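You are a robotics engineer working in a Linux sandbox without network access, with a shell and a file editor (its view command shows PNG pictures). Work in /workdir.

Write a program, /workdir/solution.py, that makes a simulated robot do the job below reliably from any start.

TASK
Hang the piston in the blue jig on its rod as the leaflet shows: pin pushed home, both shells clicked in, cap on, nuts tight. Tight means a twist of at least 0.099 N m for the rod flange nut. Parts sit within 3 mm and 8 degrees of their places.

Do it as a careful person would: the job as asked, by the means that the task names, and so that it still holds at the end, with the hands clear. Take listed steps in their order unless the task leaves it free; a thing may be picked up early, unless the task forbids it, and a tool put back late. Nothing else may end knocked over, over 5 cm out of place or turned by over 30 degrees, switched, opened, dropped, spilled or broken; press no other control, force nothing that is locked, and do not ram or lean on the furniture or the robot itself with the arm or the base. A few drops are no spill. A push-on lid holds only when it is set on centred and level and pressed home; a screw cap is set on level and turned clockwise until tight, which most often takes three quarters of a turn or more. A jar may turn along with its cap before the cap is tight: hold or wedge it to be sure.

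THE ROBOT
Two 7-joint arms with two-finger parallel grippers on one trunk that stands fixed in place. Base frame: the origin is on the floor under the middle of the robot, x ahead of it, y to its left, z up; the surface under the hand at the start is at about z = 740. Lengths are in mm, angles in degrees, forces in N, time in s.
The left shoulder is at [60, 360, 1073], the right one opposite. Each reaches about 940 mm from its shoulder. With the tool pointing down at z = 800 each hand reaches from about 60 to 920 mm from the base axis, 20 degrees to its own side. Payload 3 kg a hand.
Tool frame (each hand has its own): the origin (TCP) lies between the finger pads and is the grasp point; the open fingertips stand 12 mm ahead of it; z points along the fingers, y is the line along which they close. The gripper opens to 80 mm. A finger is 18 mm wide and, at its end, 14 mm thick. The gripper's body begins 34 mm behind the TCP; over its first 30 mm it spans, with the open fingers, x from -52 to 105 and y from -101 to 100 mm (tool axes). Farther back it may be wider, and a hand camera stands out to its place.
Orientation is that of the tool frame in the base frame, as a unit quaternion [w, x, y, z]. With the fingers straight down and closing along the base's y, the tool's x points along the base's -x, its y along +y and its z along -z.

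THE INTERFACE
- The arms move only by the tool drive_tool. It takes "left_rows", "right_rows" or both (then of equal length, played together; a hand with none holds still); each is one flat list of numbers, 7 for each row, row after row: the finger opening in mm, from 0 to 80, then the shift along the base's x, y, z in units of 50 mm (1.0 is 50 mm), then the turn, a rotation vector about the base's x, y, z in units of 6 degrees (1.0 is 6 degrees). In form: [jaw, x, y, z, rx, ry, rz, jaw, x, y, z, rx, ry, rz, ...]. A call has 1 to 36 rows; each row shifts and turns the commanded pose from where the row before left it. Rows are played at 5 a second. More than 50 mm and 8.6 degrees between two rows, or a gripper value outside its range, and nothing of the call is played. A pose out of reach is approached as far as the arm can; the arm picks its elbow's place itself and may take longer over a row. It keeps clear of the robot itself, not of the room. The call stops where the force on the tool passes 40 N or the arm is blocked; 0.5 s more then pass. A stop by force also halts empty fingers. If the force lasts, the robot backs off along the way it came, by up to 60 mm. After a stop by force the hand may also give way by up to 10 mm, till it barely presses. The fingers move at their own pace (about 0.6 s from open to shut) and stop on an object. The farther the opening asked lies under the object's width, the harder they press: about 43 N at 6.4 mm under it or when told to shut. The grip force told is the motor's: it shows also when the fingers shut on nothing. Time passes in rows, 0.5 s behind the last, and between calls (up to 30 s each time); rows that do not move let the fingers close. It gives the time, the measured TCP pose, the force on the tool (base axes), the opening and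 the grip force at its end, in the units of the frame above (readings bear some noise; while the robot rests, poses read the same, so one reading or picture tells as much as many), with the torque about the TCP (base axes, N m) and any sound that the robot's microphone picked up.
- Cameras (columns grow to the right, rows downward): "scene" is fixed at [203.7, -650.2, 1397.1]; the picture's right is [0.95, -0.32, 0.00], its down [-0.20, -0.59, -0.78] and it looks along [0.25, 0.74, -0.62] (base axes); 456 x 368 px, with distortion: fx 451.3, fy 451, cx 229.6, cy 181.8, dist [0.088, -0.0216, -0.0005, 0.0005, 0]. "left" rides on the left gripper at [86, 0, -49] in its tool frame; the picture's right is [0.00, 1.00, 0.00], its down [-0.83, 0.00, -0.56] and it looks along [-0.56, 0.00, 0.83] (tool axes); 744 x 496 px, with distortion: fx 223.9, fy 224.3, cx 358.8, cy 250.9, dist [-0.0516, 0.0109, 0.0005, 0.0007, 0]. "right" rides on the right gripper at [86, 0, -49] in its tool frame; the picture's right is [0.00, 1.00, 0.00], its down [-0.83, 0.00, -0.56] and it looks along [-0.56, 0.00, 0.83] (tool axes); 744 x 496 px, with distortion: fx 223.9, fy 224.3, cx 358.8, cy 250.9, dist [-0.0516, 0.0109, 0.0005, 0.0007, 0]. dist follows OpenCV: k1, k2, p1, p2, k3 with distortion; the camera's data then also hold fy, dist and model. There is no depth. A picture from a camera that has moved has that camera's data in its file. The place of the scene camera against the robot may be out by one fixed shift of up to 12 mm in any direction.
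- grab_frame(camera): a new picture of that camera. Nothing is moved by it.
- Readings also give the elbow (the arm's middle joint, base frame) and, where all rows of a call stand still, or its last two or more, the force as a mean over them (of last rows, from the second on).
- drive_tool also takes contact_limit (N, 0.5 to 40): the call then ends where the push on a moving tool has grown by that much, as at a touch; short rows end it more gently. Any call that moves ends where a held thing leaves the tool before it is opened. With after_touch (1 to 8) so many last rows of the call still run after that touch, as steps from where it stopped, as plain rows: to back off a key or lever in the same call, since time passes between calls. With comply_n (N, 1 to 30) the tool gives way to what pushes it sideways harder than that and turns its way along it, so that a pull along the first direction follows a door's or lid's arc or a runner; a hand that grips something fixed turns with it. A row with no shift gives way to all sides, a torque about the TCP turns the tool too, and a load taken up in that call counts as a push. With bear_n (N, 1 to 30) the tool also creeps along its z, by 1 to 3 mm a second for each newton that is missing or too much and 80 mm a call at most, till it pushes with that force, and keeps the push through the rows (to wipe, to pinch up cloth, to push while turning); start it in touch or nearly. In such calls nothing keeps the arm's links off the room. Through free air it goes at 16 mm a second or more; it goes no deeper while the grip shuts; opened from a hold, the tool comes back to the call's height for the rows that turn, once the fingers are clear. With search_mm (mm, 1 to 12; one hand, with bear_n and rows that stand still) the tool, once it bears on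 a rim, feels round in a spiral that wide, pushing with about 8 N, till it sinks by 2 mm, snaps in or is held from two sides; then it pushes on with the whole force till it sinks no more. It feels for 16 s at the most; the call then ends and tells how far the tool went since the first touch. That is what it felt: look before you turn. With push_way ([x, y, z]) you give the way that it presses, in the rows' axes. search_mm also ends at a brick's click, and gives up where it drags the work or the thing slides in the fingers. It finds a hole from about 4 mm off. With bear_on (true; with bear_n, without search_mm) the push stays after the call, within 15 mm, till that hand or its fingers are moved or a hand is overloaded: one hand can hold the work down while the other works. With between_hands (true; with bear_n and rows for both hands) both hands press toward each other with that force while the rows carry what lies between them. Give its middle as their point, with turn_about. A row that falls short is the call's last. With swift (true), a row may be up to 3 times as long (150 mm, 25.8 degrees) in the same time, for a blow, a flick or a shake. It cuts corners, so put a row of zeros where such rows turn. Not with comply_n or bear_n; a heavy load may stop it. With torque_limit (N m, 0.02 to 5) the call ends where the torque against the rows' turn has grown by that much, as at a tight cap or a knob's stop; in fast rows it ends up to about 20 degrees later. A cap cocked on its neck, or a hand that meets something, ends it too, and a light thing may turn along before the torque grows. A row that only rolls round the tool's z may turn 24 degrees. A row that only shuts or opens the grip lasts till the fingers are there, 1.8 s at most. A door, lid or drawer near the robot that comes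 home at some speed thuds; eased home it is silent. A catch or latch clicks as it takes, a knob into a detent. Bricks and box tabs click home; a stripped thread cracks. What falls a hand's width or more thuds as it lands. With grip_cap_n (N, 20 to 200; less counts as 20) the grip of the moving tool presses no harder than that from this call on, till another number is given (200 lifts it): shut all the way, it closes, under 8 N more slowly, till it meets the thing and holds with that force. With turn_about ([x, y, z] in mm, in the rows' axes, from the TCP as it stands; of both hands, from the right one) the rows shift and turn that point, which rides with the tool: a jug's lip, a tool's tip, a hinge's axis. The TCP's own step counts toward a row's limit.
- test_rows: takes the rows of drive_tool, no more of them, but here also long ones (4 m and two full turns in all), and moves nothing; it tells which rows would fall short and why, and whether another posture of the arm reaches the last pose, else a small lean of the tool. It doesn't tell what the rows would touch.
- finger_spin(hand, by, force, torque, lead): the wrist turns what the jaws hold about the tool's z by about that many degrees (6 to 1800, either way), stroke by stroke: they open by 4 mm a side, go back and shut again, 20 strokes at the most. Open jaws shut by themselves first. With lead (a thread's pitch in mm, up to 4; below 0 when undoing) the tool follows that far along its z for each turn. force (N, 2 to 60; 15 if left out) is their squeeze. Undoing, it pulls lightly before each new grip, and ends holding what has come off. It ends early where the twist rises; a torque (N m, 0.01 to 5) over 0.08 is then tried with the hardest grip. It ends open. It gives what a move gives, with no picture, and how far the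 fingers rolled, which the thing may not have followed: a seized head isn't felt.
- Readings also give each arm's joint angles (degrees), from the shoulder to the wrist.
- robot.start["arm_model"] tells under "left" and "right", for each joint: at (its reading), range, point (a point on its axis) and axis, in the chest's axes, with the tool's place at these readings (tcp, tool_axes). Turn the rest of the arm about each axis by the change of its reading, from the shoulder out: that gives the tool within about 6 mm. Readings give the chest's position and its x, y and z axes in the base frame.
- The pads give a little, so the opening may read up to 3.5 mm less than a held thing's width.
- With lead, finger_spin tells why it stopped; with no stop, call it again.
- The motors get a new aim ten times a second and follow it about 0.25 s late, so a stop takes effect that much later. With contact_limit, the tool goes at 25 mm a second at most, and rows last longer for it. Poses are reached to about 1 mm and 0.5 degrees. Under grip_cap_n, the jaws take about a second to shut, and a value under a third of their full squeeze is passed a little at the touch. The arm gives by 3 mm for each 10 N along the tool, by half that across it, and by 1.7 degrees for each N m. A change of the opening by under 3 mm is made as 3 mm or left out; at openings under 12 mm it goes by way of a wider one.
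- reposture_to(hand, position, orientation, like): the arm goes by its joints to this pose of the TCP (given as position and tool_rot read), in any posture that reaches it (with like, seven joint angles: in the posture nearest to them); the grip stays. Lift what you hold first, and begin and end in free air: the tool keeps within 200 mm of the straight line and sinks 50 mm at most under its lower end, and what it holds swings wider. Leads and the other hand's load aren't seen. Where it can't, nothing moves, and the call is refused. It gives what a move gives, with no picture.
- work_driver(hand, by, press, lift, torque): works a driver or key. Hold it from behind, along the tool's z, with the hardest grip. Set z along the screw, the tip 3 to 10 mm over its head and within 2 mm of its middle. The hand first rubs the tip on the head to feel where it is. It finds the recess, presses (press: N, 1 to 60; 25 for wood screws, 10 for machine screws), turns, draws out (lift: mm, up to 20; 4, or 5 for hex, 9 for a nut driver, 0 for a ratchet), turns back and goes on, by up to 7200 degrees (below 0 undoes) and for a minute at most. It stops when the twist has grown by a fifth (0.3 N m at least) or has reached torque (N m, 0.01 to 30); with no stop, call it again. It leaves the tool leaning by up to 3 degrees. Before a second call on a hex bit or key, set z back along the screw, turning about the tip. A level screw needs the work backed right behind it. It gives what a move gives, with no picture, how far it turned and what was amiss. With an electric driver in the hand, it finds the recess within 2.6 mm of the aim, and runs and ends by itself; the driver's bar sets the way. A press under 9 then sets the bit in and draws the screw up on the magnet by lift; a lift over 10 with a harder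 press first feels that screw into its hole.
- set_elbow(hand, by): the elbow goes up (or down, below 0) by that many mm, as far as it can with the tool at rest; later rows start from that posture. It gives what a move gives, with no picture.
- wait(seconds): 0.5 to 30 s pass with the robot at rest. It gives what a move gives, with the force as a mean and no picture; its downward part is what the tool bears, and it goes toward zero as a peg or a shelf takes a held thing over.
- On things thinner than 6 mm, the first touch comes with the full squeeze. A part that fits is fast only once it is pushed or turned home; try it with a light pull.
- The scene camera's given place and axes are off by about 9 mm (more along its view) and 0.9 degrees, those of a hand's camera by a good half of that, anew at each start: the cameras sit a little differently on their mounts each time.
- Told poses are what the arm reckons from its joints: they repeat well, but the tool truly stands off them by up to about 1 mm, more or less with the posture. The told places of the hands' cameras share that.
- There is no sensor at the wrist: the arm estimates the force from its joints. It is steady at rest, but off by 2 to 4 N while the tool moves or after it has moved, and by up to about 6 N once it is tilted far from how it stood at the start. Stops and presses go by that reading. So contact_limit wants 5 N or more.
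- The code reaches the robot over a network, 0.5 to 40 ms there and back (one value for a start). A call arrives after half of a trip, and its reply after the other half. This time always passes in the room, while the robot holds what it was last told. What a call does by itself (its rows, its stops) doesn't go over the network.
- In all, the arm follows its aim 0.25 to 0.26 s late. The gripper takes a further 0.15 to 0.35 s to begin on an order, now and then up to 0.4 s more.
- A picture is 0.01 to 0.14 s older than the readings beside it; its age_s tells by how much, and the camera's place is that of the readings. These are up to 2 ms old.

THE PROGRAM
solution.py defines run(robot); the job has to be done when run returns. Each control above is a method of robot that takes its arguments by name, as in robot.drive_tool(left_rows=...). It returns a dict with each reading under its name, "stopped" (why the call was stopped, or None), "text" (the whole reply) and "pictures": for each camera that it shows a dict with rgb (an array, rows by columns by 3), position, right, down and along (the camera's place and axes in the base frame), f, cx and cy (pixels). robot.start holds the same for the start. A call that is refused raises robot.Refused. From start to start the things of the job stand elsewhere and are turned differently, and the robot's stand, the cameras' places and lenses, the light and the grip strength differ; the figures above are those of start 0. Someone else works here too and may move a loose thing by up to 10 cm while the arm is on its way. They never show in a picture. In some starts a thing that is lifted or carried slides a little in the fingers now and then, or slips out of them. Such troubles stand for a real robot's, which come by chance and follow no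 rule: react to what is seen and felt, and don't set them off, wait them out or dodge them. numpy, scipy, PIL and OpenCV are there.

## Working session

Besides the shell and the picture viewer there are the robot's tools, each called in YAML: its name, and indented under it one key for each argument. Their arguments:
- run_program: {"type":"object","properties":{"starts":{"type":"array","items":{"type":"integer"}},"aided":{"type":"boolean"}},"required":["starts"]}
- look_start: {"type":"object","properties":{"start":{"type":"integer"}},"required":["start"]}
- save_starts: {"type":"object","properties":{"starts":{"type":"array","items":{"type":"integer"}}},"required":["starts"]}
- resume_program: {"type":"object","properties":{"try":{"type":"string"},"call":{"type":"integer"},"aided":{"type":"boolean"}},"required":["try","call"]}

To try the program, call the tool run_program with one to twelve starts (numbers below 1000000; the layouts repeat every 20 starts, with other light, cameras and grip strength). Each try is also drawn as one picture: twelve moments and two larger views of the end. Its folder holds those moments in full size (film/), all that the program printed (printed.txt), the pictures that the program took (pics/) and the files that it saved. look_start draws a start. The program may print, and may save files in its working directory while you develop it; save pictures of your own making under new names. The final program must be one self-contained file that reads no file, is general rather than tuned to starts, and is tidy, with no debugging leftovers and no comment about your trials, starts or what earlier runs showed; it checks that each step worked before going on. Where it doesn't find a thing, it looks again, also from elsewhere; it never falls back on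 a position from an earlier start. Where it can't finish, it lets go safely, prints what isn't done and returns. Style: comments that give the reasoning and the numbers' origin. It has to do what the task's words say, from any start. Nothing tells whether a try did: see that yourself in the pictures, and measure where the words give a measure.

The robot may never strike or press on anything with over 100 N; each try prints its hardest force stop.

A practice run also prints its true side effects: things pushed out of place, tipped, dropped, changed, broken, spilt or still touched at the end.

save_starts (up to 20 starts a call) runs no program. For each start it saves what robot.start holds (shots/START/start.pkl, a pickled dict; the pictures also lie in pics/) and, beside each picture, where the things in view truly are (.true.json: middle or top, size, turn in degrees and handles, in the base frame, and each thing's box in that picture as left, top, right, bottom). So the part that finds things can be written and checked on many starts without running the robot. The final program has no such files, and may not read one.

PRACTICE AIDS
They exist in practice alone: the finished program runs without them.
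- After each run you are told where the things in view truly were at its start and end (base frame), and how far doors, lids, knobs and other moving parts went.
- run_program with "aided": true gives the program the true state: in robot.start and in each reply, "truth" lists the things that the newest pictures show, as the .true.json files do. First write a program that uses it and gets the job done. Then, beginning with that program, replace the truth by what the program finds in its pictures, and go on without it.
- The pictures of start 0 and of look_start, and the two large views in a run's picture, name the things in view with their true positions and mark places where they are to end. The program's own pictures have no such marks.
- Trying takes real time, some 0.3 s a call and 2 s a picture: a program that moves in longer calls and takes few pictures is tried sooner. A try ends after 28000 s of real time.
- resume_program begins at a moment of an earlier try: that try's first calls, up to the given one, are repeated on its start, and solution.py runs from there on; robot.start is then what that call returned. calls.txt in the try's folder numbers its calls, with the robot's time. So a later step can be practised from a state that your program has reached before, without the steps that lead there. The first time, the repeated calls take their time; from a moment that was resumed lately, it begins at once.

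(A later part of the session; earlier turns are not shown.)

```bash
cd /workdir && cat src/i_job.py
```

```text
# ---------------------------------------------------------------------------------------------
# The job
# ---------------------------------------------------------------------------------------------

TRIES = 12          # for each step
PITCH = 1.25        # of the studs' M8 thread
THREAD = 7.0        # a nut slips over the stud's end till it is this far over the cap
TORQUE = 0.125      # N m: a quarter over the 0.099 asked for, as the wrist's reading is rough
BIG_END = shift(0, 0, ROD_LENGTH)
HOLLOW = 11.2       # this deep in a shell, the corners of shut fingertips are 4 mm over it
# The holes take a miss of about 0.6 mm. They are felt for on a golden spiral, out to 3.2 mm.
SPIRAL = np.vstack([arc(0.5 * np.sqrt(k), 137.5 * k, 0, 1) for k in range(1, 42)])


class Seat:
    """A part's place: its pose T in the frame of a host, and the way out of it from there.

    Along that way the part meets a rim at `rim` if it is off centre; it is fed in down to
    `stop`, and is in from `enough`. From the rim it is tried again at the shifts `tries`. Once
    it is let go it lies in one of the poses `lies` (from its place), most likely the first. In a
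    seat that `hides` it, it is hard to see but can be felt.
    """

    def __init__(self, host, T, rim, stop, enough, way=(0, 0, 1), tries=SPIRAL,
                 lies=(np.eye(4),), hides=False):
        self.host, self.T, self.rim, self.stop, self.enough = host, T, rim, stop, enough
        self.own_way, self.free = np.array(way, float), rim + 12
        self.lies, self.hides = lies, hides
        across = np.eye(3)[self.own_way == 0]
        self.tries = np.vstack([(0, 0), *tries]) @ across

    @property
    def way(self):
        return (self.host.T @ self.T)[:3, :3] @ self.own_way

    def at(self, distance):
        return pose(self.way * distance) @ self.host.T @ self.T

    def landings(self, part):
        return [Body(part.solid, self.at(0) @ T, SEATED, self.at(0)) for T in self.lies]

    def holds(self, part):
        if part.body is None or part.body.held:
            return False
        off = inv(self.at(0)) @ part.body.T
        out = off[:3, 3] @ self.own_way
        tilt = min(angle(off[:3, :3] @ twin[:3, :3] @ self.own_way, self.own_way)
                   for twin in part.kind.twins)
        return norm(off[:3, 3] - out * self.own_way) < 4 and out < self.enough + 2 and tilt < 15


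class Job:
    def __init__(self, robot):
        self.rod, self.cap = Part("rod", ROD_KIND), Part("cap", CAP_KIND)
        self.pin = Part("pin", PIN_KIND)
        self.copper = Part("copper shell", SHELL_KIND, copper=True)
        self.silver = Part("silver shell", SHELL_KIND, copper=False)
        self.nuts = [Part("first nut", NUT_KIND), Part("second nut", NUT_KIND)]
        # Large parts are looked for first, since their edges would mislead the search for small.
        self.scene = Scene([self.rod, self.cap, self.pin, self.copper, self.silver, *self.nuts])
        self.hands = Hands(robot, self.scene)
        self.rolled = dict.fromkeys(self.nuts, 0.0)     # how far each nut has been turned
        self.steps = [
            ("find the jig and the parts", self.look_over),
            ("move the parts that lie close to the jig", self.make_room),
            ("stand the rod in the piston", self.fit_rod),
            ("push the pin home", self.fit_pin),
            ("click the copper shell into the rod", self.fit_copper),
            ("click the silver shell into the cap", self.fit_silver),
            ("put the cap on", self.fit_cap),
            ("tighten the first nut", partial(self.fit_nut, self.nuts[0], -STUD_Y)),
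            ("turn the piston square again", self.square_up),
            ("tighten the second nut", partial(self.fit_nut, self.nuts[1], STUD_Y)),
            ("turn the piston square again", self.square_up),
            ("take the hands clear", self.stand_back),
        ]

    def run(self):
        for k, (_, step) in enumerate(self.steps):
            if not self.attempt(step):
                self.attempt(self.stand_back)
                print("Not done:", "; ".join(name for name, _ in self.steps[k:-1]) or "hands clear")
                return
        print("Done: pin home, both shells clicked in, cap on, both nuts tight.")

    def attempt(self, step, tries=None):
        hands = self.hands
        hands.chosen, hands.failed = None, []
        hands.sounds.clear()
        for _ in range(tries or TRIES):
            try:
                hands.recover()
                step()
                return True
            except Setback as setback:
                print(f"Setback: {setback}")
                if hands.chosen:
                    hands.failed.append(hands.chosen)
        return False

    # ----- what all parts have in common -----

    def route_to(self, part, seat):
        """What it costs to reach the seat with each grip and arm, and so from each way of lying."""
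        kind, finals, lowest = part.kind, {}, max(seat.stop, 0)
        i = np.flatnonzero(kind.final)
        efforts = self.hands.efforts(self.hands.arms, self.scene.room(part.body),
                                     seat.at(lowest) @ kind.grips[i], kind.width[i],
                                     kind.width[i] + LET_GO, seat.way * (seat.free - lowest))
        for arm, (effort, _) in efforts.items():
            costs = np.full(len(kind.grips), np.inf)
            costs[i] = effort
            finals[arm] = kind.any_twin(costs)
        to_go, after = kind.route(np.min(list(finals.values()), 0))
        if not np.isfinite(to_go).any():
            self.hands.failed.clear()
            raise Setback(f"there is no room to fit the {part.name}")
        return Route(to_go, finals, after, lambda T: False)

    def sight(self, host, views):
        """Fit the host anew, from the posture in which the hand will work on it."""
        loose, screens = host is self.cap.body, self.scene.bodies(host)
        found = refit(host, views, screens, NUDGES[:3] * loose)
        if found.score < SURE:      # between the posts the work can turn by 5 degrees either way
            found = refit(host, views, screens, [(0, 0, 0, 0, 0, a) for a in (5, 10)])
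        if found.score > DOUBTFUL:
            host.T = found.T
        elif loose:
            self.cap.lose()
            raise Setback("the cap is not where it was left")
        elif found.score < DOUBTFUL / 2:
            raise Setback("the work does not stand in the jig as it did")

    def bring(self, part, seat):
        """Bring the part into its seat. Returns the arm that holds it (None if it lay there)."""
        hands = self.hands
        part.seat = seat
        if seat.holds(part):
            return None
        arm = hands.fetch(part, self.route_to(part, seat), lambda: seat.holds(part))
        if arm is None:
            return None
        twins, lowest = part.kind.twins, max(seat.stop, 0)
        option = hands.choose(f"fit the {part.name}", self.scene.room(),
                              seat.at(lowest) @ twins @ arm.grip, {arm: 0}, arm.width,
                              arm.width + LET_GO, seat.way * (seat.free - lowest))

        def tool_at(distance):
            return seat.at(distance) @ twins[option.index] @ inv(part.body.T)

        def is_in():
            return (arm.tool[:3, 3] - tool_at(0)[:3, 3]) @ seat.way < seat.enough

        views = hands.inspect(arm, tool_at(seat.free), option.posture, seat.at(seat.rim)[:3, 3])
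        if not hands.check_grip(arm, views):
            raise Setback(f"the {part.name} hangs askew in the fingers")
        self.sight(seat.host, views)
        arm.way_out = tool_at(seat.free)
        arm.glide(arm.way_out)
        for aside in seat.tries @ seat.at(0)[:3, :3].T:
            arm.creep(pose(aside) @ tool_at(seat.rim + 3))
            # The arm stops 0.25 s late: slowly over the rim, lest the part turn in the fingers.
            if not arm.creep(pose(aside) @ tool_at(max(seat.rim - 9, seat.stop)), 6, step=0.7):
                arm.creep(pose(aside) @ tool_at(seat.stop), step=2.5)
            if is_in():
                return arm
        raise Setback(f"the {part.name} would not go in")

    def place(self, part, seat):
        """Bring the part into its seat and leave it there."""
        arm = self.bring(part, seat)
        if arm:
            self.hands.let_go(arm, seat.landings(part)[0])
        return arm

    def bear_on(self, purpose, host, tools, opening, way, without=None):
        """Bring an empty hand, seeing the host on the way, to `way` off one of these tool poses.

        The poses are in the host's frame. Returns the arm, that pose in the base frame, and the
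        pictures.
        """
        option = self.hands.choose(purpose, self.scene.room(without), host.T @ np.array(tools),
                                   dict.fromkeys(self.hands.arms, 0), opening, opening, way)
        arm = option.arm
        self.hands.spread(arm, opening)
        views = self.hands.inspect(arm, pose(way) @ option.tool, option.posture, option.tool[:3, 3])
        self.sight(host, views)
        goal = host.T @ tools[option.index]
        arm.way_out = pose(way) @ goal
        arm.glide(arm.way_out)
        return arm, goal, views

    # ----- the steps -----

    def look_over(self):
        scene, hands = self.scene, self.hands
        for arm in hands.arms:
            arm.glide(raised(arm.aim, scene.floor + 70))
            arm.set_jaw(80)
            arm.mount.T = mount_from_pads(arm.look())
        for arm, y in zip(hands.arms * 2, (80, -80, 280, -280)):
            hands.travel(arm, with_camera_at((520, y, 1170), 0, 20))
            if scene.find_jig(arm.look()):
                views = hands.survey()
                if scene.calibrate(views):
                    scene.take_stock(views)
                    return
        raise Setback("the jig was not found")

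    def make_room(self):
        """Move the parts that the standing rod would hem in, while they can still be reached."""
        scene, hands = self.scene, self.hands
        work = Body(ROD.joined(CAP, BIG_END[:3, 3]), scene.fixed["piston"].T)
        later = Room(scene.floor, [work, *scene.fixed.values()])

        def move(part):
            finals = np.where(part.kind.final, 0, np.inf)
            to_go, after = part.kind.route(finals)
            route = Route(to_go, dict.fromkeys(hands.arms, finals), after, None)
            hands.lay_out(part, to_go, after,
                          lambda T: hands.best_grip(part, T, route, ANY_WAY, room=later))

        for part in scene.loose:
            if part.body and part is not self.rod:
                # A part that stays where it is gets another chance when its turn comes.
                self.attempt(partial(move, part), tries=3)

    def fit_rod(self):
        # The small end comes to stand on the piston's floor, its bore 0.5 mm under the piston's.
        piston = self.scene.fixed["piston"]
        arm = self.place(self.rod, Seat(piston, shift(0, 0, -0.5), rim=29, stop=-4, enough=2.5,
                                        tries=[(0.6 * k * s, 0) for k in range(1, 8)
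                                               for s in (1, -1)]))
        rod = Body(ROD, piston.T, (1, 1, 0.3, 0.3, 0.3, 2), piston.T, BIG_END[:3, 3])
        if arm:
            rod = refit(rod, [arm.look()], self.scene.bodies(self.rod.body))
            if rod.score < DOUBTFUL:
                self.rod.lose()
                raise Setback("the rod does not stand in the piston")
        self.scene.loose.remove(self.rod)
        self.scene.fixed["rod"] = rod

    def fit_pin(self):
        # The fingers can carry the pin to 21 mm from home, where it is well into the small end.
        piston = self.scene.fixed["piston"]
        seat = Seat(piston, np.eye(4), rim=58, stop=21, enough=25, way=(-1, 0, 0),
                    lies=[shift(-out, 0, 0) for out in (21, 28, 35, 42)])
        self.place(self.pin, seat)
        # Home is 2 mm inside the boss. The edge of one finger's tip fits into the bore.
        opening, short = 28, 5
        tools = [shift(-PIN_LENGTH / 2 - short, 0, 0) @ ry(lean) @ TIP_EDGE
                 @ shift(0, side * (opening / 2 + 6.5), 0)
                 for lean in (153, 148) for side in (1, -1)]
        arm, goal, _ = self.bear_on("push the pin", piston, tools, opening, seat.way * 35,
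                                    self.pin.body)
        for force in (12, 25):
            arm.creep(pose(-seat.way * (short + 6)) @ goal, force, step=2)
            left = (arm.tool[:3, 3] - goal[:3, 3]) @ seat.way + short
            if left < 1.5:
                break
        arm.withdraw()
        if left > 2.5:
            raise Setback("the pin sticks")
        self.scene.loose.remove(self.pin)

    def press_tools(self, T):
        """Shut fingertips in a shell's hollow: upright, or tilted to pass under the studs."""
        tools = [DOWN @ shift(0, 0, -12.2)] + [
            shift(2, 0, 0) @ ry(-130) @ TIP_EDGE @ rz(camera) for camera in (0, 180)]
        return np.array([T @ shift(0, 0, -HOLLOW) @ rz(side) @ tool
                         for side in (0, 180) for tool in tools])

    def shell_seat(self, host, T, rim):
        # The shell is let go 7.3 mm high, with the fingertips 1 mm over the joint face.
        lies = [shift(x, 0, 1) @ rx(roll) for x in (0, 4, -4) for roll in (0, 22, -22, 45, -45)]
        return Seat(host, T, rim, stop=SHELL_OVERLAP + 1.8, enough=11.5, tries=circle(1.5, n=4),
                    lies=lies, hides=True)

    def clicked(self):
        return any("snap" in sound for sound in self.hands.sounds)

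    def press(self, shell, seat, forces):
        arm, goal, views = self.bear_on(f"press the {shell.name}", seat.host,
                                        self.press_tools(seat.T), 0, UP, shell.body)
        # A shell that lies rolled or askew jams. So the fingertips, spread to cover both its ends,
        # first feel whether one stands over the joint face; the pictures then tell which.
        arm.set_jaw(19)
        arm.creep(shift(0, 0, HOLLOW + 1) @ goal, 6, step=1.5)
        if arm.tool[2, 3] - goal[2, 3] > HOLLOW + 4:
            rolled = [body for body, T in zip(seat.landings(shell), seat.lies) if T[2, 2] < 1]
            screens = self.scene.bodies(shell.body)
            shell.body = max((settle(body, views, screens) for body in rolled),
                             key=lambda body: body.score)
        else:
            shell.body = seat.landings(shell)[0]
            arm.glide(shift(0, 0, HOLLOW + 6) @ goal)
            arm.set_jaw(0)
            for force in forces:
                if not self.clicked():
                    arm.creep(shift(0, 0, -22) @ goal, force, step=2)
        arm.withdraw()

    def line_up(self, shell, seat):
        """Shut the pads on the faces of the bore, which pushes back a shell that stands out."""
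        tools = [seat.T @ twin @ grip.T for twin in HALF_TURN
                 for grip in grips((0, 18, -3), "x", [180, 210, 240, 255, 270], 7, 22)]
        arm, goal, _ = self.bear_on(f"line the {shell.name} up", seat.host, tools, 54, UP,
                                    shell.body)
        if not arm.creep(goal):
            arm.set_jaw(0)
            arm.set_jaw(34)
        arm.withdraw()

    def click_in(self, shell, seat):
        if not self.clicked():
            self.place(shell, seat)
            self.press(shell, seat, (12, 22, 30))
        if not self.clicked():
            self.line_up(shell, seat)
            self.press(shell, seat, (12, 24, 30, 36))
        if not self.clicked():
            if seat.holds(shell):
                shell.lose()
            raise Setback(f"the {shell.name} did not click")
        self.scene.loose.remove(shell)

    def fit_copper(self):
        rod = self.scene.fixed["rod"]
        self.click_in(self.copper, self.shell_seat(rod, BIG_END, rim=STUD_LENGTH + 10))
        rod.solid = rod.solid.joined(SHELL, BIG_END[:3, 3])

    def fit_silver(self):
        cap, hands = self.cap, self.hands

        def ready(T):
            """The cap lies bore up on the bench, with room to lay the shell in and to press it."""
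            if T[2, 2] > -0.995 or T[2, 3] > self.scene.floor + CAP_HEIGHT + 2:
                return False
            room = self.scene.room(cap.body, self.silver.body)
            laying = shift(0, 0, SHELL_OVERLAP + 2) @ T @ rx(180) @ SHELL_KIND.grips[:4]
            options = [hands.easiest(room, tools, dict.fromkeys(hands.arms, 0), 0, 30)
                       for tools in (laying, self.press_tools(T @ rx(180)))]
            return all(option and option.cost < 4.5 for option in options)

        hands.lay_out(cap, *CAP_KIND.route(np.inf, home=BORE_UP), ready)
        self.click_in(self.silver, self.shell_seat(cap.body, rx(180), rim=SADDLE))
        cap.solid = cap.body.solid = CAP.joined(shell_solid(-1))

    def fit_cap(self):
        rod = self.scene.fixed["rod"]
        self.place(self.cap, Seat(rod, BIG_END, rim=STUD_LENGTH, stop=-4, enough=2.5))
        self.scene.loose.remove(self.cap)
        rod.solid = rod.solid.joined(self.cap.solid, BIG_END[:3, 3])

    def fit_nut(self, nut, y):
        rod = self.scene.fixed["rod"]
        T = BIG_END @ shift(0, y, CAP_HEIGHT)
        seat = Seat(rod, T, rim=STUD_LENGTH - CAP_HEIGHT, stop=3, enough=8.8,
                    lies=[shift(0, 0, z) for z in (THREAD, THREAD / 2, 0)], hides=True)
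        tools = T @ NUT_KIND.grips[NUT_KIND.final]

        def height():
            """The tool's height over its last place: 1 mm more, to keep the tips off the cap."""
            return shift(0, 0, max(THREAD - self.rolled[nut] * PITCH / 360, 1))

        arm = self.bring(nut, seat)
        if arm:
            self.rolled[nut], nut.body, arm.part = 0.0, seat.landings(nut)[0], None
        else:
            arm, goal, _ = self.bear_on("turn the nut", rod, height() @ tools, 24, UP / 2, nut.body)
            arm.creep(goal)
        # The tool does not follow the thread well by itself, so it is set lower between turns.
        for _ in range(8):
            stopped = arm.call("finger_spin", hand=arm.side, by=600, torque=TORQUE, lead=PITCH)
            self.rolled[nut] += arm.readings.pop("fingers rolled", 0)
            arm.aim, arm.jaw = arm.tool, arm.width
            gone = arm.width < 18       # the jaws end 8 mm wider than what they held
            if stopped or gone:
                break
            arm.creep(shift(0, 0, (rod.T @ height() @ tools[0] - arm.aim)[2, 3]) @ arm.aim)
        arm.set_jaw(24)
        arm.way_out = pose(UP) @ arm.aim
        arm.withdraw()
        if gone or not stopped:
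            nut.lose()
        # A twist that rises before four fifths of the thread are run down is not the seat's.
        if gone or "torque asked for" not in stopped or self.rolled[nut] < 0.8 * THREAD / PITCH * 360:
            raise Setback(f"the {nut.name} is not tight ({stopped[:80]})")
        self.scene.loose.remove(nut)
        rod.solid = rod.solid.joined(NUT, T[:3, 3])

    def square_up(self):
        """Tightening turns the work till the rod meets the posts. Flat pads turn it back."""
        rod, jig = self.scene.fixed["rod"], self.scene.fixed["jig"]
        tools = [BIG_END @ shift(0, 0, CAP_HEIGHT + 3) @ rz(side) @ DOWN for side in (90, -90)]
        arm, goal, _ = self.bear_on("turn the piston back", rod, tools, 40, UP)
        back = rz(-turn_of(inv(jig.T) @ rod.T)[2])
        goal = pose(goal[:3, 3], back @ goal)
        if arm.creep(goal):
            raise Setback("the fingers met the cap")
        arm.set_jaw(0)
        arm.set_jaw(40)
        arm.withdraw()
        rod.T = rod.T @ back

    def stand_back(self):
        for arm in self.hands.arms:
            self.hands.park(arm)


def run(robot):
    Job(robot).run()
```

```bash
cd /workdir && cat src/g_arm.py src/e_kinds.py; cat dev/wrap.py dev/res.py dev/mk.sh dev/t_nut.py
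```

```text
# ---------------------------------------------------------------------------------------------
# One arm
# ---------------------------------------------------------------------------------------------

TOUCH = 8.0     # a touch: the force reading wanders by up to 6 N when the tool is tilted


class Arm:
    """Moves in absolute poses. `aim` follows the commanded pose, from which rows are counted."""

    def __init__(self, robot, side, readings, sounds):
        self.robot, self.side, self.readings, self.sounds = robot, side, readings, sounds
        self.sign = 1 if side == "left" else -1
        chest = pose(readings["chest position"], squared(np.array(readings["chest axes"]).T))
        self.chain = Chain(readings["arm_model"][side], chest)
        self.mount = Body(None, np.eye(4), (6, 6, 6, 0.7, 0.7, 0.7))
        self.tool_in_camera = inv(told_camera(readings["pictures"][side])) @ self.tool
        self.aim, self.jaw, self.parked = self.tool, 80.0, False
        self.part, self.grip, self.held_width = None, None, 0.0
        self.way_out = None     # a free pose, while the hand is in among things

    @property
    def tool(self):
        w, *xyz = self.readings[self.side + "_tool_rot"]
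        R = Rotation.from_quat([*xyz, w]).as_matrix()
        return pose(self.readings[self.side + "_position"], R)

    @property
    def joints(self):
        return np.array(self.readings[self.side + "_joint angles"], float)

    @property
    def width(self):
        return float(self.readings[self.side + "_width"])

    def call(self, control, **arguments):
        """Run one of the robot's controls, and return why it stopped ("" if it did not)."""
        try:
            reply = getattr(self.robot, control)(**arguments)
        except self.robot.Refused as refusal:
            return f"refused: {refusal}"
        self.readings.update(reply)
        self.sounds.append(str(reply.get("heard", "")))
        stopped = reply["stopped"] or ""
        if self.part and ("left the tool" in stopped or self.width < self.held_width / 2):
            part, self.part, self.aim = self.part, None, self.tool
            part.lose(self.tool)
            raise Setback(f"the {part.name} slipped out of the fingers")
        return stopped

    def drive(self, row, count=1, **options):
        rows = [float(x) for x in (self.jaw, *row)] * count
        return self.call("drive_tool", **{self.side + "_rows": rows}, **options)

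    def look(self):
        picture = self.robot.grab_frame(camera=self.side)["pictures"][self.side]
        # The arm may still creep a little after a move; the picture's own data are the newest.
        return View(picture, told_camera(picture) @ self.tool_in_camera, self.width, self.mount)

    def set_jaw(self, opening):
        self.jaw = float(np.clip(opening, 0, 80))
        if abs(self.width - self.jaw) > 1.5:
            self.drive(np.zeros(6))

    def line(self, goal, step, **options):
        """Rows along the straight way to the goal; 8 degrees a row is just under the limit."""
        start = self.aim
        d, w = goal[:3, 3] - start[:3, 3], turn_of(goal @ inv(start))
        count = int(np.ceil(max(norm(d) / step, norm(w) / 8, 1)))
        self.aim = goal
        for done in range(0, count, 36):
            stopped = self.drive(np.r_[d / 50, w / 6] / count, min(36, count - done), **options)
            if "as much as was asked" in stopped:
                # After a touch the commanded pose lies on the line, as far along as the tool.
                share = np.clip((self.tool[:3, 3] - start[:3, 3]) @ d / (d @ d + 1e-6), 0, 1)
                self.aim = pose(start[:3, 3] + share * d, turn(share * w) @ start[:3, :3])
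                return True
            if stopped:
                self.aim = self.tool
                if "contact_limit" in options and "passed its limit" in stopped:
                    return True
                raise Setback(f"the {self.side} arm was stopped ({stopped[:80]})")
        return False

    def glide(self, goal):
        """Straight through free air. The arm lands within 1 mm; a wider miss is made good once."""
        for limit in (1.6, 4.0):
            self.line(goal, 25 if self.part else 40)
            if np.max(gap(self.tool, goal)) < limit:
                return
            self.aim = self.tool
        raise Setback(f"the {self.side} arm fell short")

    def creep(self, goal, force=TOUCH, step=4.0):
        """Slowly toward the goal; tell whether a touch of that force ended the move."""
        return self.line(goal, step, contact_limit=force)

    def swing(self, goal, posture):
        """By the joints; tell whether the robot found a way."""
        x, y, z, w = Rotation.from_matrix(goal[:3, :3]).as_quat().tolist()
        stopped = self.call("reposture_to", hand=self.side, position=goal[:3, 3].tolist(),
                            orientation=[w, x, y, z], like=posture.tolist())
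        there = not stopped and np.max(gap(self.tool, goal)) < 5
        self.aim = goal if there else self.tool
        return there

    def withdraw(self):
        if self.way_out is not None:
            goal, self.way_out = self.way_out, None
            self.glide(goal)

    def clearance(self, room, tools):
        """The least room that the hand and what it holds have at any of these poses."""
        least = min(room.for_hand(tools, self.width, self.width).min(),
                    hand_height(tools, self.width).min() - room.floor)
        if self.part:
            skin = apply(self.part.body.T, self.part.solid.skin[::3])
            least = min(least, room.for_balls(apply_all(tools, skin)).min())
        return least


# ---------------------------------------------------------------------------------------------
# How the parts can lie and be held
# ---------------------------------------------------------------------------------------------

TIGHTEST = 0.8          # least clearance of the hand: the arm is only good to about that
STAND_OFF = 45.0        # the hand comes in and goes out along its z over this distance
LET_GO = 8.0            # the jaws open by this much to let go
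MOVE = 10.0             # the cost of picking a part up once; a strained posture costs 2 to 4
TIP_EDGE = shift(8.75, 0, -12.2)    # the TCP, from the tips' edge away from the camera
DOWN = ry(180)          # the tool pointing down, its camera toward the robot

# How far a fit may move a part that lies flat, one that may roll, and one that leans on something.
FLAT, ROLLING = (4, 4, 0.3, 0.05, 0.05, 10), (4, 4, 0.3, 3, 0.05, 10)
# A fit can catch on the wrong edge; it is then freed by one of these steps along the bench.
NUDGES = [(3, 0, 0, 0, 0, 0), (0, 3, 0, 0, 0, 0), (0, 0, 0, 0, 0, 6), (0, 0, 0, 0, 0, 15)]
LEANING, SEATED = (5, 5, 5, 15, 15, 15), (2, 2, 3, 3, 3, 5)
# The same for a part between the pads, as it was gripped and after it has slid.
HELD, SLID = (2, 0.3, 0.7, 0.3, 1.5, 0.3), (2, 0.3, 2, 0.3, 5, 0.3)

# A grip: the tool's pose in the part's frame. Only a final one can bring the part to its place.
Grip = namedtuple("Grip", "T width cost final")
# A way of lying, with the poses from which the part falls into it: (turn off it, height, cost).
Rest = namedtuple("Rest", "T prior drops", defaults=(FLAT, ()))


def grips(point, axis, leans, depth, width, cost=0.0, final=False, aside=0.0):
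    """Grips that close along one axis of the part, with the camera on either side.

    The point lies `depth` ahead of the TCP. At a lean of 180 the tool comes from the part's +z
    (from its -y when it closes along z).
    """
    across = {"x": rz(90), "y": np.eye(4), "z": rx(90)}[axis]
    return [Grip(shift(*point) @ across @ ry(lean) @ shift(aside, 0, -depth) @ rz(side),
                 width, cost, final) for lean in leans for side in (0, 180)]


class Kind:
    """A sort of part.

    Its twins are the turns that leave it as it was. The jaws come at it `slack` wider than it
    is. It is searched for in grids of `cell` mm.
    """

    def __init__(self, solid, twins, all_grips, rests, slack, cell=1.5):
        self.solid, self.twins, self.cell = solid, np.array(twins), cell
        # Leave out the grips in which the part itself would reach the gripper's body.
        itself = Room(-np.inf, [Body(solid, np.eye(4))])
        usable = [g for g in all_grips if itself.for_hand(g.T[None], 200, 200)[0] > 0]
        self.grips = np.array([twin @ g.T for g in usable for twin in twins])
        self.width, self.cost, self.final = (np.repeat(x, len(twins))
                                             for x in list(zip(*usable))[1:])
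        self.slack = np.maximum(slack, 22 - self.width)     # a shell's thin wall is curved
        self.rests = [rest._replace(
            T=solid.grounded(rest.T),
            drops=[(shift(0, 0, height) @ solid.grounded(off @ rest.T), height, cost)
                   for off, height, cost in [(np.eye(4), 0, 0), *rest.drops]]) for rest in rests]
        # Which grips take the part out of each way of lying, and at what cost they leave it there.
        self.takes = np.array([self.off_bench(rest.T, self.slack) for rest in self.rests])
        self.leaves = np.array([
            np.min([self.any_twin(np.where(self.off_bench(T, LET_GO), cost, np.inf))
                    for T, _, cost in rest.drops], 0) for rest in self.rests])

    def off_bench(self, T, slack):
        return hand_height(T @ self.grips, self.width + slack) >= TIGHTEST

    def any_twin(self, costs):
        """Once the part is held, a grip is as good as the best of its twins."""
        return np.repeat(costs.reshape(-1, len(self.twins)).min(1), len(self.twins))

    def route(self, finals, home=None):
        """What is still to pay from each way of lying, and from each grip by putting it down.

        The route ends with one of the grips that have a cost in `finals`, or lying as `home`.
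        """
        to_go = np.where(np.arange(len(self.rests)) == home, 0, np.inf)
        for _ in range(len(self.rests) + 1):
            after = (self.leaves + to_go[:, None]).min(0)
            by_grip = MOVE + self.cost + np.minimum(after, finals)
            to_go = np.minimum(to_go, np.where(self.takes, by_grip, np.inf).min(1))
        return to_go, after

    @cached_property
    def tilts(self):
        """Poses for the ways it may lean on something low, about 16 degrees apart."""
        ups = []
        for up in np.vstack([hemisphere(80), -hemisphere(80)]):
            if not ups or (self.twins[:, :3, :3] @ up @ np.transpose(ups)).max() < 0.98:
                ups.append(up)
        turns = [turn(unit(np.cross(up, (0, 0, 1))) * angle(up, (0, 0, 1))) for up in ups]
        poses = [self.solid.grounded(pose(R=R)) for R in turns]
        return [T for T in poses if apply(T, self.solid.middle)[2] < 45]


HALF_TURN = [np.eye(4), rz(180)]

# The rod is held across its shank. With the camera on the small end's side, a lean of 122 keeps
# the camera over the bench when the rod stands; on the other side, 108 keeps it off the studs.
ROD_KIND = Kind(ROD, HALF_TURN, [
    *grips((0, 0, 57), "y", [122], 6, 22.8, 0.5, final=True),
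    *grips((0, 0, 62), "y", [108], 5, 23.3, final=True),
    *grips((0, 0, 62), "y", [55, 90], 7, 23.3),
    *grips((0, 0, 0), "y", [55, 90, 125], 7, 27, 3),
], [Rest(ry(90))], slack=18, cell=2.5)

# The pin is held by its last 9 mm, so that most of it can enter the piston.
PIN_KIND = Kind(PIN, [flip @ rx(a) for flip in HALF_TURN for a in range(0, 360, 15)], [
    *grips((-30, 0, 8), "y", [153], 0, 18, final=True),
    *grips((-29, 0, 8), "y", [160], 0, 18, 0.5, final=True),
    *grips((-20, 0, 0), "y", [90, 135], 8, 18),
    *grips((0, 0, 0), "y", [180], 9.7, 18),
], [Rest(np.eye(4)), Rest(ry(90))], slack=24)

# A shell can only be fitted while held by the edges of one end, and these are only free when it
# lies on its back. From its edge it is tipped over, held across its ends; the camera's stalk
# keeps that turn 16 degrees short, and it falls the rest. It settles rolled by 11 degrees.
SHELL_OVERLAP = 5.5     # the fingertips reach this far down the end by which it is fitted
SHELL_KIND = Kind(SHELL, HALF_TURN, [
    *grips((0, 21.4, -0.8), "x", [180], 12.2 - SHELL_OVERLAP, 18, final=True),
    *grips((0, 21.4, -0.8), "x", [169, 191], 12.2 - SHELL_OVERLAP, 18, 0.5, final=True),
    *grips((-13, 0, -1), "y", [138], 0, 45),
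    *grips((-10, 0, -3), "y", [90], 0, 45),
    *grips((-12, 0, -2), "y", [55, 70, 115], 0, 45, 0.5),
    *grips((0, 0, -3), "y", [180], 7, 45),
    *grips((0, 0, -21.4), "x", [0, 45], 6, 18, 0.5),
    *[g._replace(T=rx(a) @ g.T) for a in range(-60, 61, 30)
      for g in grips((-3, 0, -21.4), "z", [60, 90, 120], 7, 2, 1.0)],
], [Rest(ry(90)),
    Rest(rx(11), ROLLING, [(ry(16) @ rx(-11), 0, 0.5), (rx(94), 0, 3)]),
    Rest(rx(180))], slack=13)

# The cap is held at one lug, the pads a little toward the side they come from. It is turned over
# in two quarter turns, standing on its end in between.
CAP_KIND = Kind(CAP, HALF_TURN, [
    *[g for lean in range(0, 360, 12)
      for g in grips((0, 30, 14 - 3 * np.cos(np.radians(lean))), "x", [lean], 4, 22,
                     final=abs(lean - 180) <= 48)],
    *grips((0, 31, 14), "z", range(0, 360, 15), 8, CAP_HEIGHT, 0.5),
], [Rest(rx(180)), Rest(rx(90)), Rest(np.eye(4)), Rest(ry(90))], slack=14, cell=2.0)
BORE_UP = 0

# A nut that lies on its side or on its head is tipped by 62 degrees, past its balance at about
# 50. It is so small that it has to be held in a corner of the pads for that.
NUT_KIND = Kind(NUT, [rz(a) for a in range(0, 360, 60)], [
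    *grips((0, 0, 6), "y", [180], 9.2, 13, final=True),
    *[g for lean, off in product((160, 145), (-4, -10.5))
      for g in grips((off, 0, 1.8), "y", [lean], 12.2, 13, 1, aside=-9)],
    *grips((0, 0, 6), "y", [0], 9.2, 15),
    *grips((0, 0, 6), "x", [90], 9.2, 15),
    *[g for aside in (-5.5, 5.5) for g in grips((0, 0, 6), "x", [40, 130], 8.9, 15, aside=aside)],
], [*[Rest(T, FLAT, [(rx(a), 3, 1) for a in (-28, 28)]) for T in (np.eye(4), rx(90))],
    Rest(rx(180))], slack=16)


# ======== dev logging (not part of the final program) ========
import pickle, time, functools, traceback
np.set_printoptions(suppress=True, precision=1, linewidth=200)
_LOG = open('log.txt', 'w'); _S = {'call': 0, 'truth': {}, 'depth': 0, 'n': 0, 't': 0}
def log(*a): print(' ' * _S['depth'] + ' '.join(str(x) for x in a), file=_LOG, flush=True)
def _p(T): return '%s' % T[:3, 3].round(1).tolist()
def _tilt(T): return 'tilt %.0f yaw %.0f' % (angle(T[:3, 2], (0, 0, -1)), np.degrees(np.arctan2(-T[1, 0], -T[0, 0])))
_NAMES = {'rod': 'connecting rod', 'cap': 'rod cap', 'pin': 'wrist pin', 'copper shell': 'copper bearing shell', 'silver shell': 'silver bearing shell', 'first nut': 'nut', 'second nut': 'nut', 'piston': 'piston'}
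def _true(name, p):
    c = [t for t in _S['truth'] if t['name'].endswith(_NAMES[name])]
    if not c: return ''
    t = min(c, key=lambda t: norm(np.array(t['centre']) - p))
    return 'TRUE-est %s tilt %s yaw %s' % ((np.array(t['centre']) - p).round(1).tolist(), t['tilt'], t['yaw'])
def _mid(b): return (b.solid.skin.min(0) + b.solid.skin.max(0)) / 2
def _wrap(cls, name, after=None, before=None):
    f = getattr(cls, name)
    @functools.wraps(f)
    def g(*a, **k):
        if before: log(before(*a, **k))
        _S['depth'] += bool(before); t = time.process_time()
        try: r = f(*a, **k)
        finally: _S['depth'] -= bool(before)
        if after:
            x = after(r, *a, **k); dt = time.process_time() - t
            if x: log(x, '(cpu %.0fs)' % dt if dt > 2 else '')
        return r
    setattr(cls, name, g)
_call = Arm.call
def _call2(self, control, **k):
    _S['call'] += 1; err = ''
    try: err = x = _call(self, control, **k); err = x * x.startswith('refused'); return x
    except Setback as e: err = 'SETBACK ' + str(e); raise
    finally:
        r = self.readings; h = self.side
        opt = {a: b for a, b in k.items() if not a.endswith('_rows') and a not in ('hand', 'position', 'orientation', 'like', 'push_way')}
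        extra = {a: (r[a] if a == 'fingers rolled' else r.pop(a)) for a in list(r) if not a.startswith(('left', 'right', 'chest', 'text', 'pictures', 'stopped', 'truth', 'time', 'stops so', 'arm_model'))}
        log('#%d t%.0f %s %s%s' % (_S['call'], r['time'], h[0], control[:5], opt or ''), _p(self.tool), 'w', self.width, 'F', r[h + '_wrist_force'], 'J', self.joints.round().astype(int).tolist(),
            ('like %s' % np.round(k['like']).astype(int).tolist()) if 'like' in k and np.abs(self.joints - k['like']).max() > 5 else '', (r['stopped'] or '')[:(50 if 'as much as' in (r['stopped'] or '') else 300)], extra or '', err)
Arm.call = _call2
class _Robot:
    def __init__(s, r): s.r = r; s.start = r.start; s.Refused = r.Refused
    def __getattr__(s, n): return getattr(s.r, n)
    def grab_frame(s, **k):
        x = s.r.grab_frame(**k); _S['call'] += 1; _S['truth'] = x.get('truth', []); _S['pic'] = x['pictures'][k['camera']]; return x
_look = Arm.look
def _look2(self):
    v = _look(self); _S['n'] += 1; v.n = _S['n']
    cv2.imwrite('v%03d.jpg' % v.n, _S['pic']['rgb'][:, :, ::-1], [1, 98, cv2.IMWRITE_JPEG_SAMPLING_FACTOR, cv2.IMWRITE_JPEG_SAMPLING_FACTOR_444])
    pickle.dump(dict(pic={k: x for k, x in _S['pic'].items() if k != 'rgb'}, tool=v.tool, opening=v.opening, mount=self.mount.T, side=self.side, truth=_S['truth']), open('v%03d.pkl' % v.n, 'wb'))
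    log('view', v.n); return v
Arm.look = _look2
def _dump(tag, views, bodies, scene):
    names = {id(b): n for n, b in scene.fixed.items()}; names.update({id(p.body): p.name for p in scene.loose})
    def pack(b): return (names.get(id(b), '?'), b.T, b.held, [(p.axis, p.lo, p.hi, p.loops, p.drawn, p.floor) for p in b.solid.prisms], b.solid.lines, b.prior, b.frame, b.pivot)
    pickle.dump(dict(views=[v.n for v in views], bodies=[pack(b) for b in bodies if b], others=[pack(b) for b in scene.bodies(*bodies)]), open('s%03d_%s.pkl' % (views[-1].n, tag.replace(' ', '_')), 'wb'))
def _located(r, self, part, views, centre, half):
    _dump('loc_' + part.name, views, [part.body], self)
    if not r: return 'locate %s half %s: NONE %s' % (part.name, half, _true(part.name, np.array(centre)))
    b = part.body; m = apply(b.T, _mid(b))
    return 'locate %s half %s: %s up %s score %.2f %s %s' % (part.name, half, m.round(1).tolist(), b.T[2, :3].round(2).tolist(), b.score, 'LEAN' * bool(b.prior[2] == 5), _true(part.name, m))
_wrap(Scene, 'locate', _located)
_wrap(Scene, 'calibrate', lambda r, s, v: 'calibrate %s jig %s piston %s %.2f %.2f mounts %s' % (r, _p(s.fixed['jig'].T), _p(s.fixed['piston'].T), s.fixed['jig'].score, s.fixed['piston'].score, [x.mount.offset() for x in (v[0], v[-1])]))
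_wrap(Scene, 'find_fixtures', lambda r, s, v: 'fixtures %s' % [(n, _p(b.T), round(b.score, 2)) for n, b in s.fixed.items() if n in ('leaflet', 'tray', 'board')])
_refit = refit
def refit(body, views, screens, nudges=(), masks=None):
    b = _refit(body, views, screens, nudges, masks)
    if masks: return b
    if b.held and len(nudges): log('slid? %.2f' % b.score, (apply(b.T, b.pivot) - apply(body.T, body.pivot)).round(1).tolist(), turn_of(b.T @ inv(body.T))[1].round()); return b
    d = inv(body.T) @ b.T
    T = b.placed(views[-1]); nm = {id(PISTON): 'piston', id(ROD): 'rod', id(CAP): 'cap', id(PIN): 'pin', id(NUT): 'first nut'}.get(id(b.solid), 'rod' if len(b.solid.prisms) > 7 else 'cap' if len(b.solid.prisms) == 2 else 'copper shell')
    mid = {'rod': (0, 0, 68.5), 'piston': (0, 0, -4)}.get(nm, _mid(b)); m = apply(T, mid)
    if nm == 'copper shell': nm = min(('copper shell', 'silver shell'), key=lambda n: min([norm(np.array(t['centre']) - m) for t in _S['truth'] if t['name'].endswith(_NAMES[n])] + [999]))
    log('refit', nm, 'held' * b.held, 'score %.2f' % b.score, 'moved', (apply(b.T, b.pivot) - apply(body.T, body.pivot)).round(1).tolist(), turn_of(b.T @ inv(body.T)).round(1).tolist(), 'at', m.round(1).tolist(), _true(nm, m))
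    _dump('refit_' + nm + '_held' * b.held, views, [b, body], _S['scene']); return b
for _n in ('survey', 'look_around'): _wrap(Hands, _n, before=lambda *a, n=_n: n.upper())
_wrap(Hands, 'pick', before=lambda s, p, o: 'PICK %s %s grip %d open %.0f cost %.1f %s %s' % (p.name, o.arm.side, o.index // len(p.kind.twins), o.opened, o.cost, _p(o.tool), _tilt(o.tool)))
_wrap(Hands, 'approach', before=lambda s, p, r: 'APPROACH %s to_go %s' % (p.name, r.to_go))
_wrap(Hands, 'drag', before=lambda s, p, r: 'DRAG %s' % p.name)
_wrap(Hands, 'put_down', before=lambda s, a: 'PUT DOWN %s' % a.part.name)
_wrap(Hands, 'plan_drop', lambda r, *a: 'drop cost %.1f at %s tool %s up %s' % (r[0].cost, _p(r[1]), _tilt(r[0].tool), r[2].T[2, :3].round(2).tolist()))
_wrap(Hands, 'choose', lambda r, s, p, *a: 'CHOSE to %s: %s #%d cost %.1f %s %s' % (p, r.arm.side, r.index, r.cost, _p(r.tool), _tilt(r.tool)))
_wrap(Hands, 'hop', lambda r, s, a, g, q: None if r else 'HOP FAILED to %s %s' % (_p(g), _tilt(g)))
for _n in ('look_over', 'make_room', 'fit_rod', 'fit_pin', 'fit_copper', 'fit_silver', 'fit_cap', 'fit_nut', 'square_up', 'stand_back', 'line_up'): _wrap(Job, _n, before=lambda *a, n=_n: '=== ' + n)
_print = print
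def print(*a, **k):
    _print(*a, **k)
    if 'file' not in k: log('PRINT', *a)
def run(robot):
    r = _Robot(robot)
    if RESUME:
        R = pickle.loads(bytes.fromhex(RESUME)); r.start = dict(robot.start, arm_model=R['arm_model']); r.start.update(R['chest'])
        r.start['pictures'] = {s: robot.grab_frame(camera=s)['pictures'][s] for s in ('left', 'right')}
    job = Job(r); _S['scene'] = sc = job.scene; t = time.process_time()
    if RESUME:
        sc.floor = 740.; parts = {p.name: p for p in sc.loose}; sc.loose = [parts[n] for n in R['loose']]
        for name, T, held, prisms, lines, prior, frame, pivot in R['bodies']:
            b = Body(Solid(*[Prism(a, lo, hi, *map(np.array, loops), drawn=dr, floor=fl) for a, lo, hi, loops, dr, fl in prisms], lines=lines), np.array(T), prior, np.array(frame), pivot); b.score = 0.5
            if name in R['loose']:
                if name == 'cap' and len(prisms) > 1: parts[name].solid = b.solid
                b.solid = parts[name].solid; parts[name].body = b
            else:
                b.solid = {'jig': JIG, 'piston': PISTON, 'board': BOARD, 'tray': TRAY, 'leaflet': LEAFLET, 'neighbour': NEIGHBOUR}.get(name, b.solid); sc.fixed[name] = b
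        for a in job.hands.arms: a.mount.T = np.array(R['mounts'][a.side]); a.jaw = a.width
        for n, p in R['last'].items(): parts[n].last = np.array(p, float); parts[n].body = None
        job.steps = job.steps[R['step']:]
    if STEPS: job.steps = job.steps[:STEPS] + job.steps[-1:]
    try: job.run()
    except Exception: print(traceback.format_exc()[-700:])
    print('calls %d views %d time %.0f cpu %.0f' % (_S['call'], _S['n'], job.hands.arms[0].readings['time'], time.process_time() - t))
STEPS = 0; RESUME = None
# res.py RUN SNAP STEP LOOSE LAST -> a line for mk.sh that restores the state for resume_program
import sys,pickle,glob,numpy as np
r,snap,step,loose,last=sys.argv[1:6]; d=glob.glob(f'/workdir/runs/{r}*')[0]
S=pickle.load(open(sorted(glob.glob(f'{d}/s{snap}*.pkl'))[0],'rb')); M={}
for f in sorted(glob.glob(d+'/v*.pkl')): p=pickle.load(open(f,'rb')); M[p['side']]=p['mount']
def plain(x):
    if isinstance(x,np.ndarray): return x.tolist()
    if isinstance(x,np.generic): return x.item()
    if isinstance(x,(list,tuple)): return [plain(y) for y in x]
    if isinstance(x,dict): return {k:plain(v) for k,v in x.items()}
    return x
st=pickle.load(open('/workdir/shots/0/start.pkl','rb'))
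R=dict(bodies=[b for b in S['others']+S['bodies'] if not b[2]],mounts=M,step=int(step),loose=loose.split(','),last=eval(last),arm_model=st['arm_model'],chest={k:st[k] for k in st if k.startswith('chest')})
print("RESUME='%s'"%pickle.dumps(plain(R)).hex())
#!/bin/bash
# mk.sh [python lines to append]   -> dev build;  mk.sh final -> clean build
cd /workdir
if [ "$1" = final ]; then cat src/*.py > solution.py; else cat src/*.py dev/wrap.py > solution.py; printf "$1\n" >> solution.py; fi
python3 -c "import py_compile; py_compile.compile('solution.py',doraise=True)" && python3 -m pyflakes solution.py 2>/dev/null | head
__name__='x'; exec(open('/workdir/dev/t_loc.py').read())
r,tag=sys.argv[1:3]; c=np.array(eval(sys.argv[3]),float)
vs,bs,os_=rsnap(r,tag); sc,part=scene_of(os_,'second nut'); print(len(vs),list(sc.fixed))
screens=sc.bodies(); masks=[v.uncovered(screens) for v in vs]
for half,cen in (((25,25),c),((260,360),sc.beside_jig(-20,-50))):
  g=Search(NUT,vs,masks,np.r_[cen[:2],740],half,1.5,sc.fixed.values())
  for k,rest in enumerate(NUT_KIND.rests):
    for way in (0,180):
        out=[]
        for s,T in g.places(rest.T,np.arange(0,180,17)+way,3):
            b=settle(part.lying(T,FLAT),vs,screens,masks); out.append('%.2f %s sc%.2f'%(s,apply(T,NUT.middle)[:2].round(),b.score))
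        print(half,k,way,out)
b=settle(part.lying(g.places(NUT_KIND.rests[1].T,np.arange(0,180,17),1)[0][1],FLAT),vs,screens,masks)
b=refit(b,vs,screens,NUDGES+[(0,0,0,0,0,180)],masks); print(b.score,b.T)
draw([(v,[b],'%d %.2f'%(v.n,agreement(b,[v],screens)*(1+20/max(1,len(edge_points(b,v,screens)[1]))))) for v in vs if len(edge_points(b,v,screens)[1])][:8],cols=4,size=(260,260),maxs=10)
```

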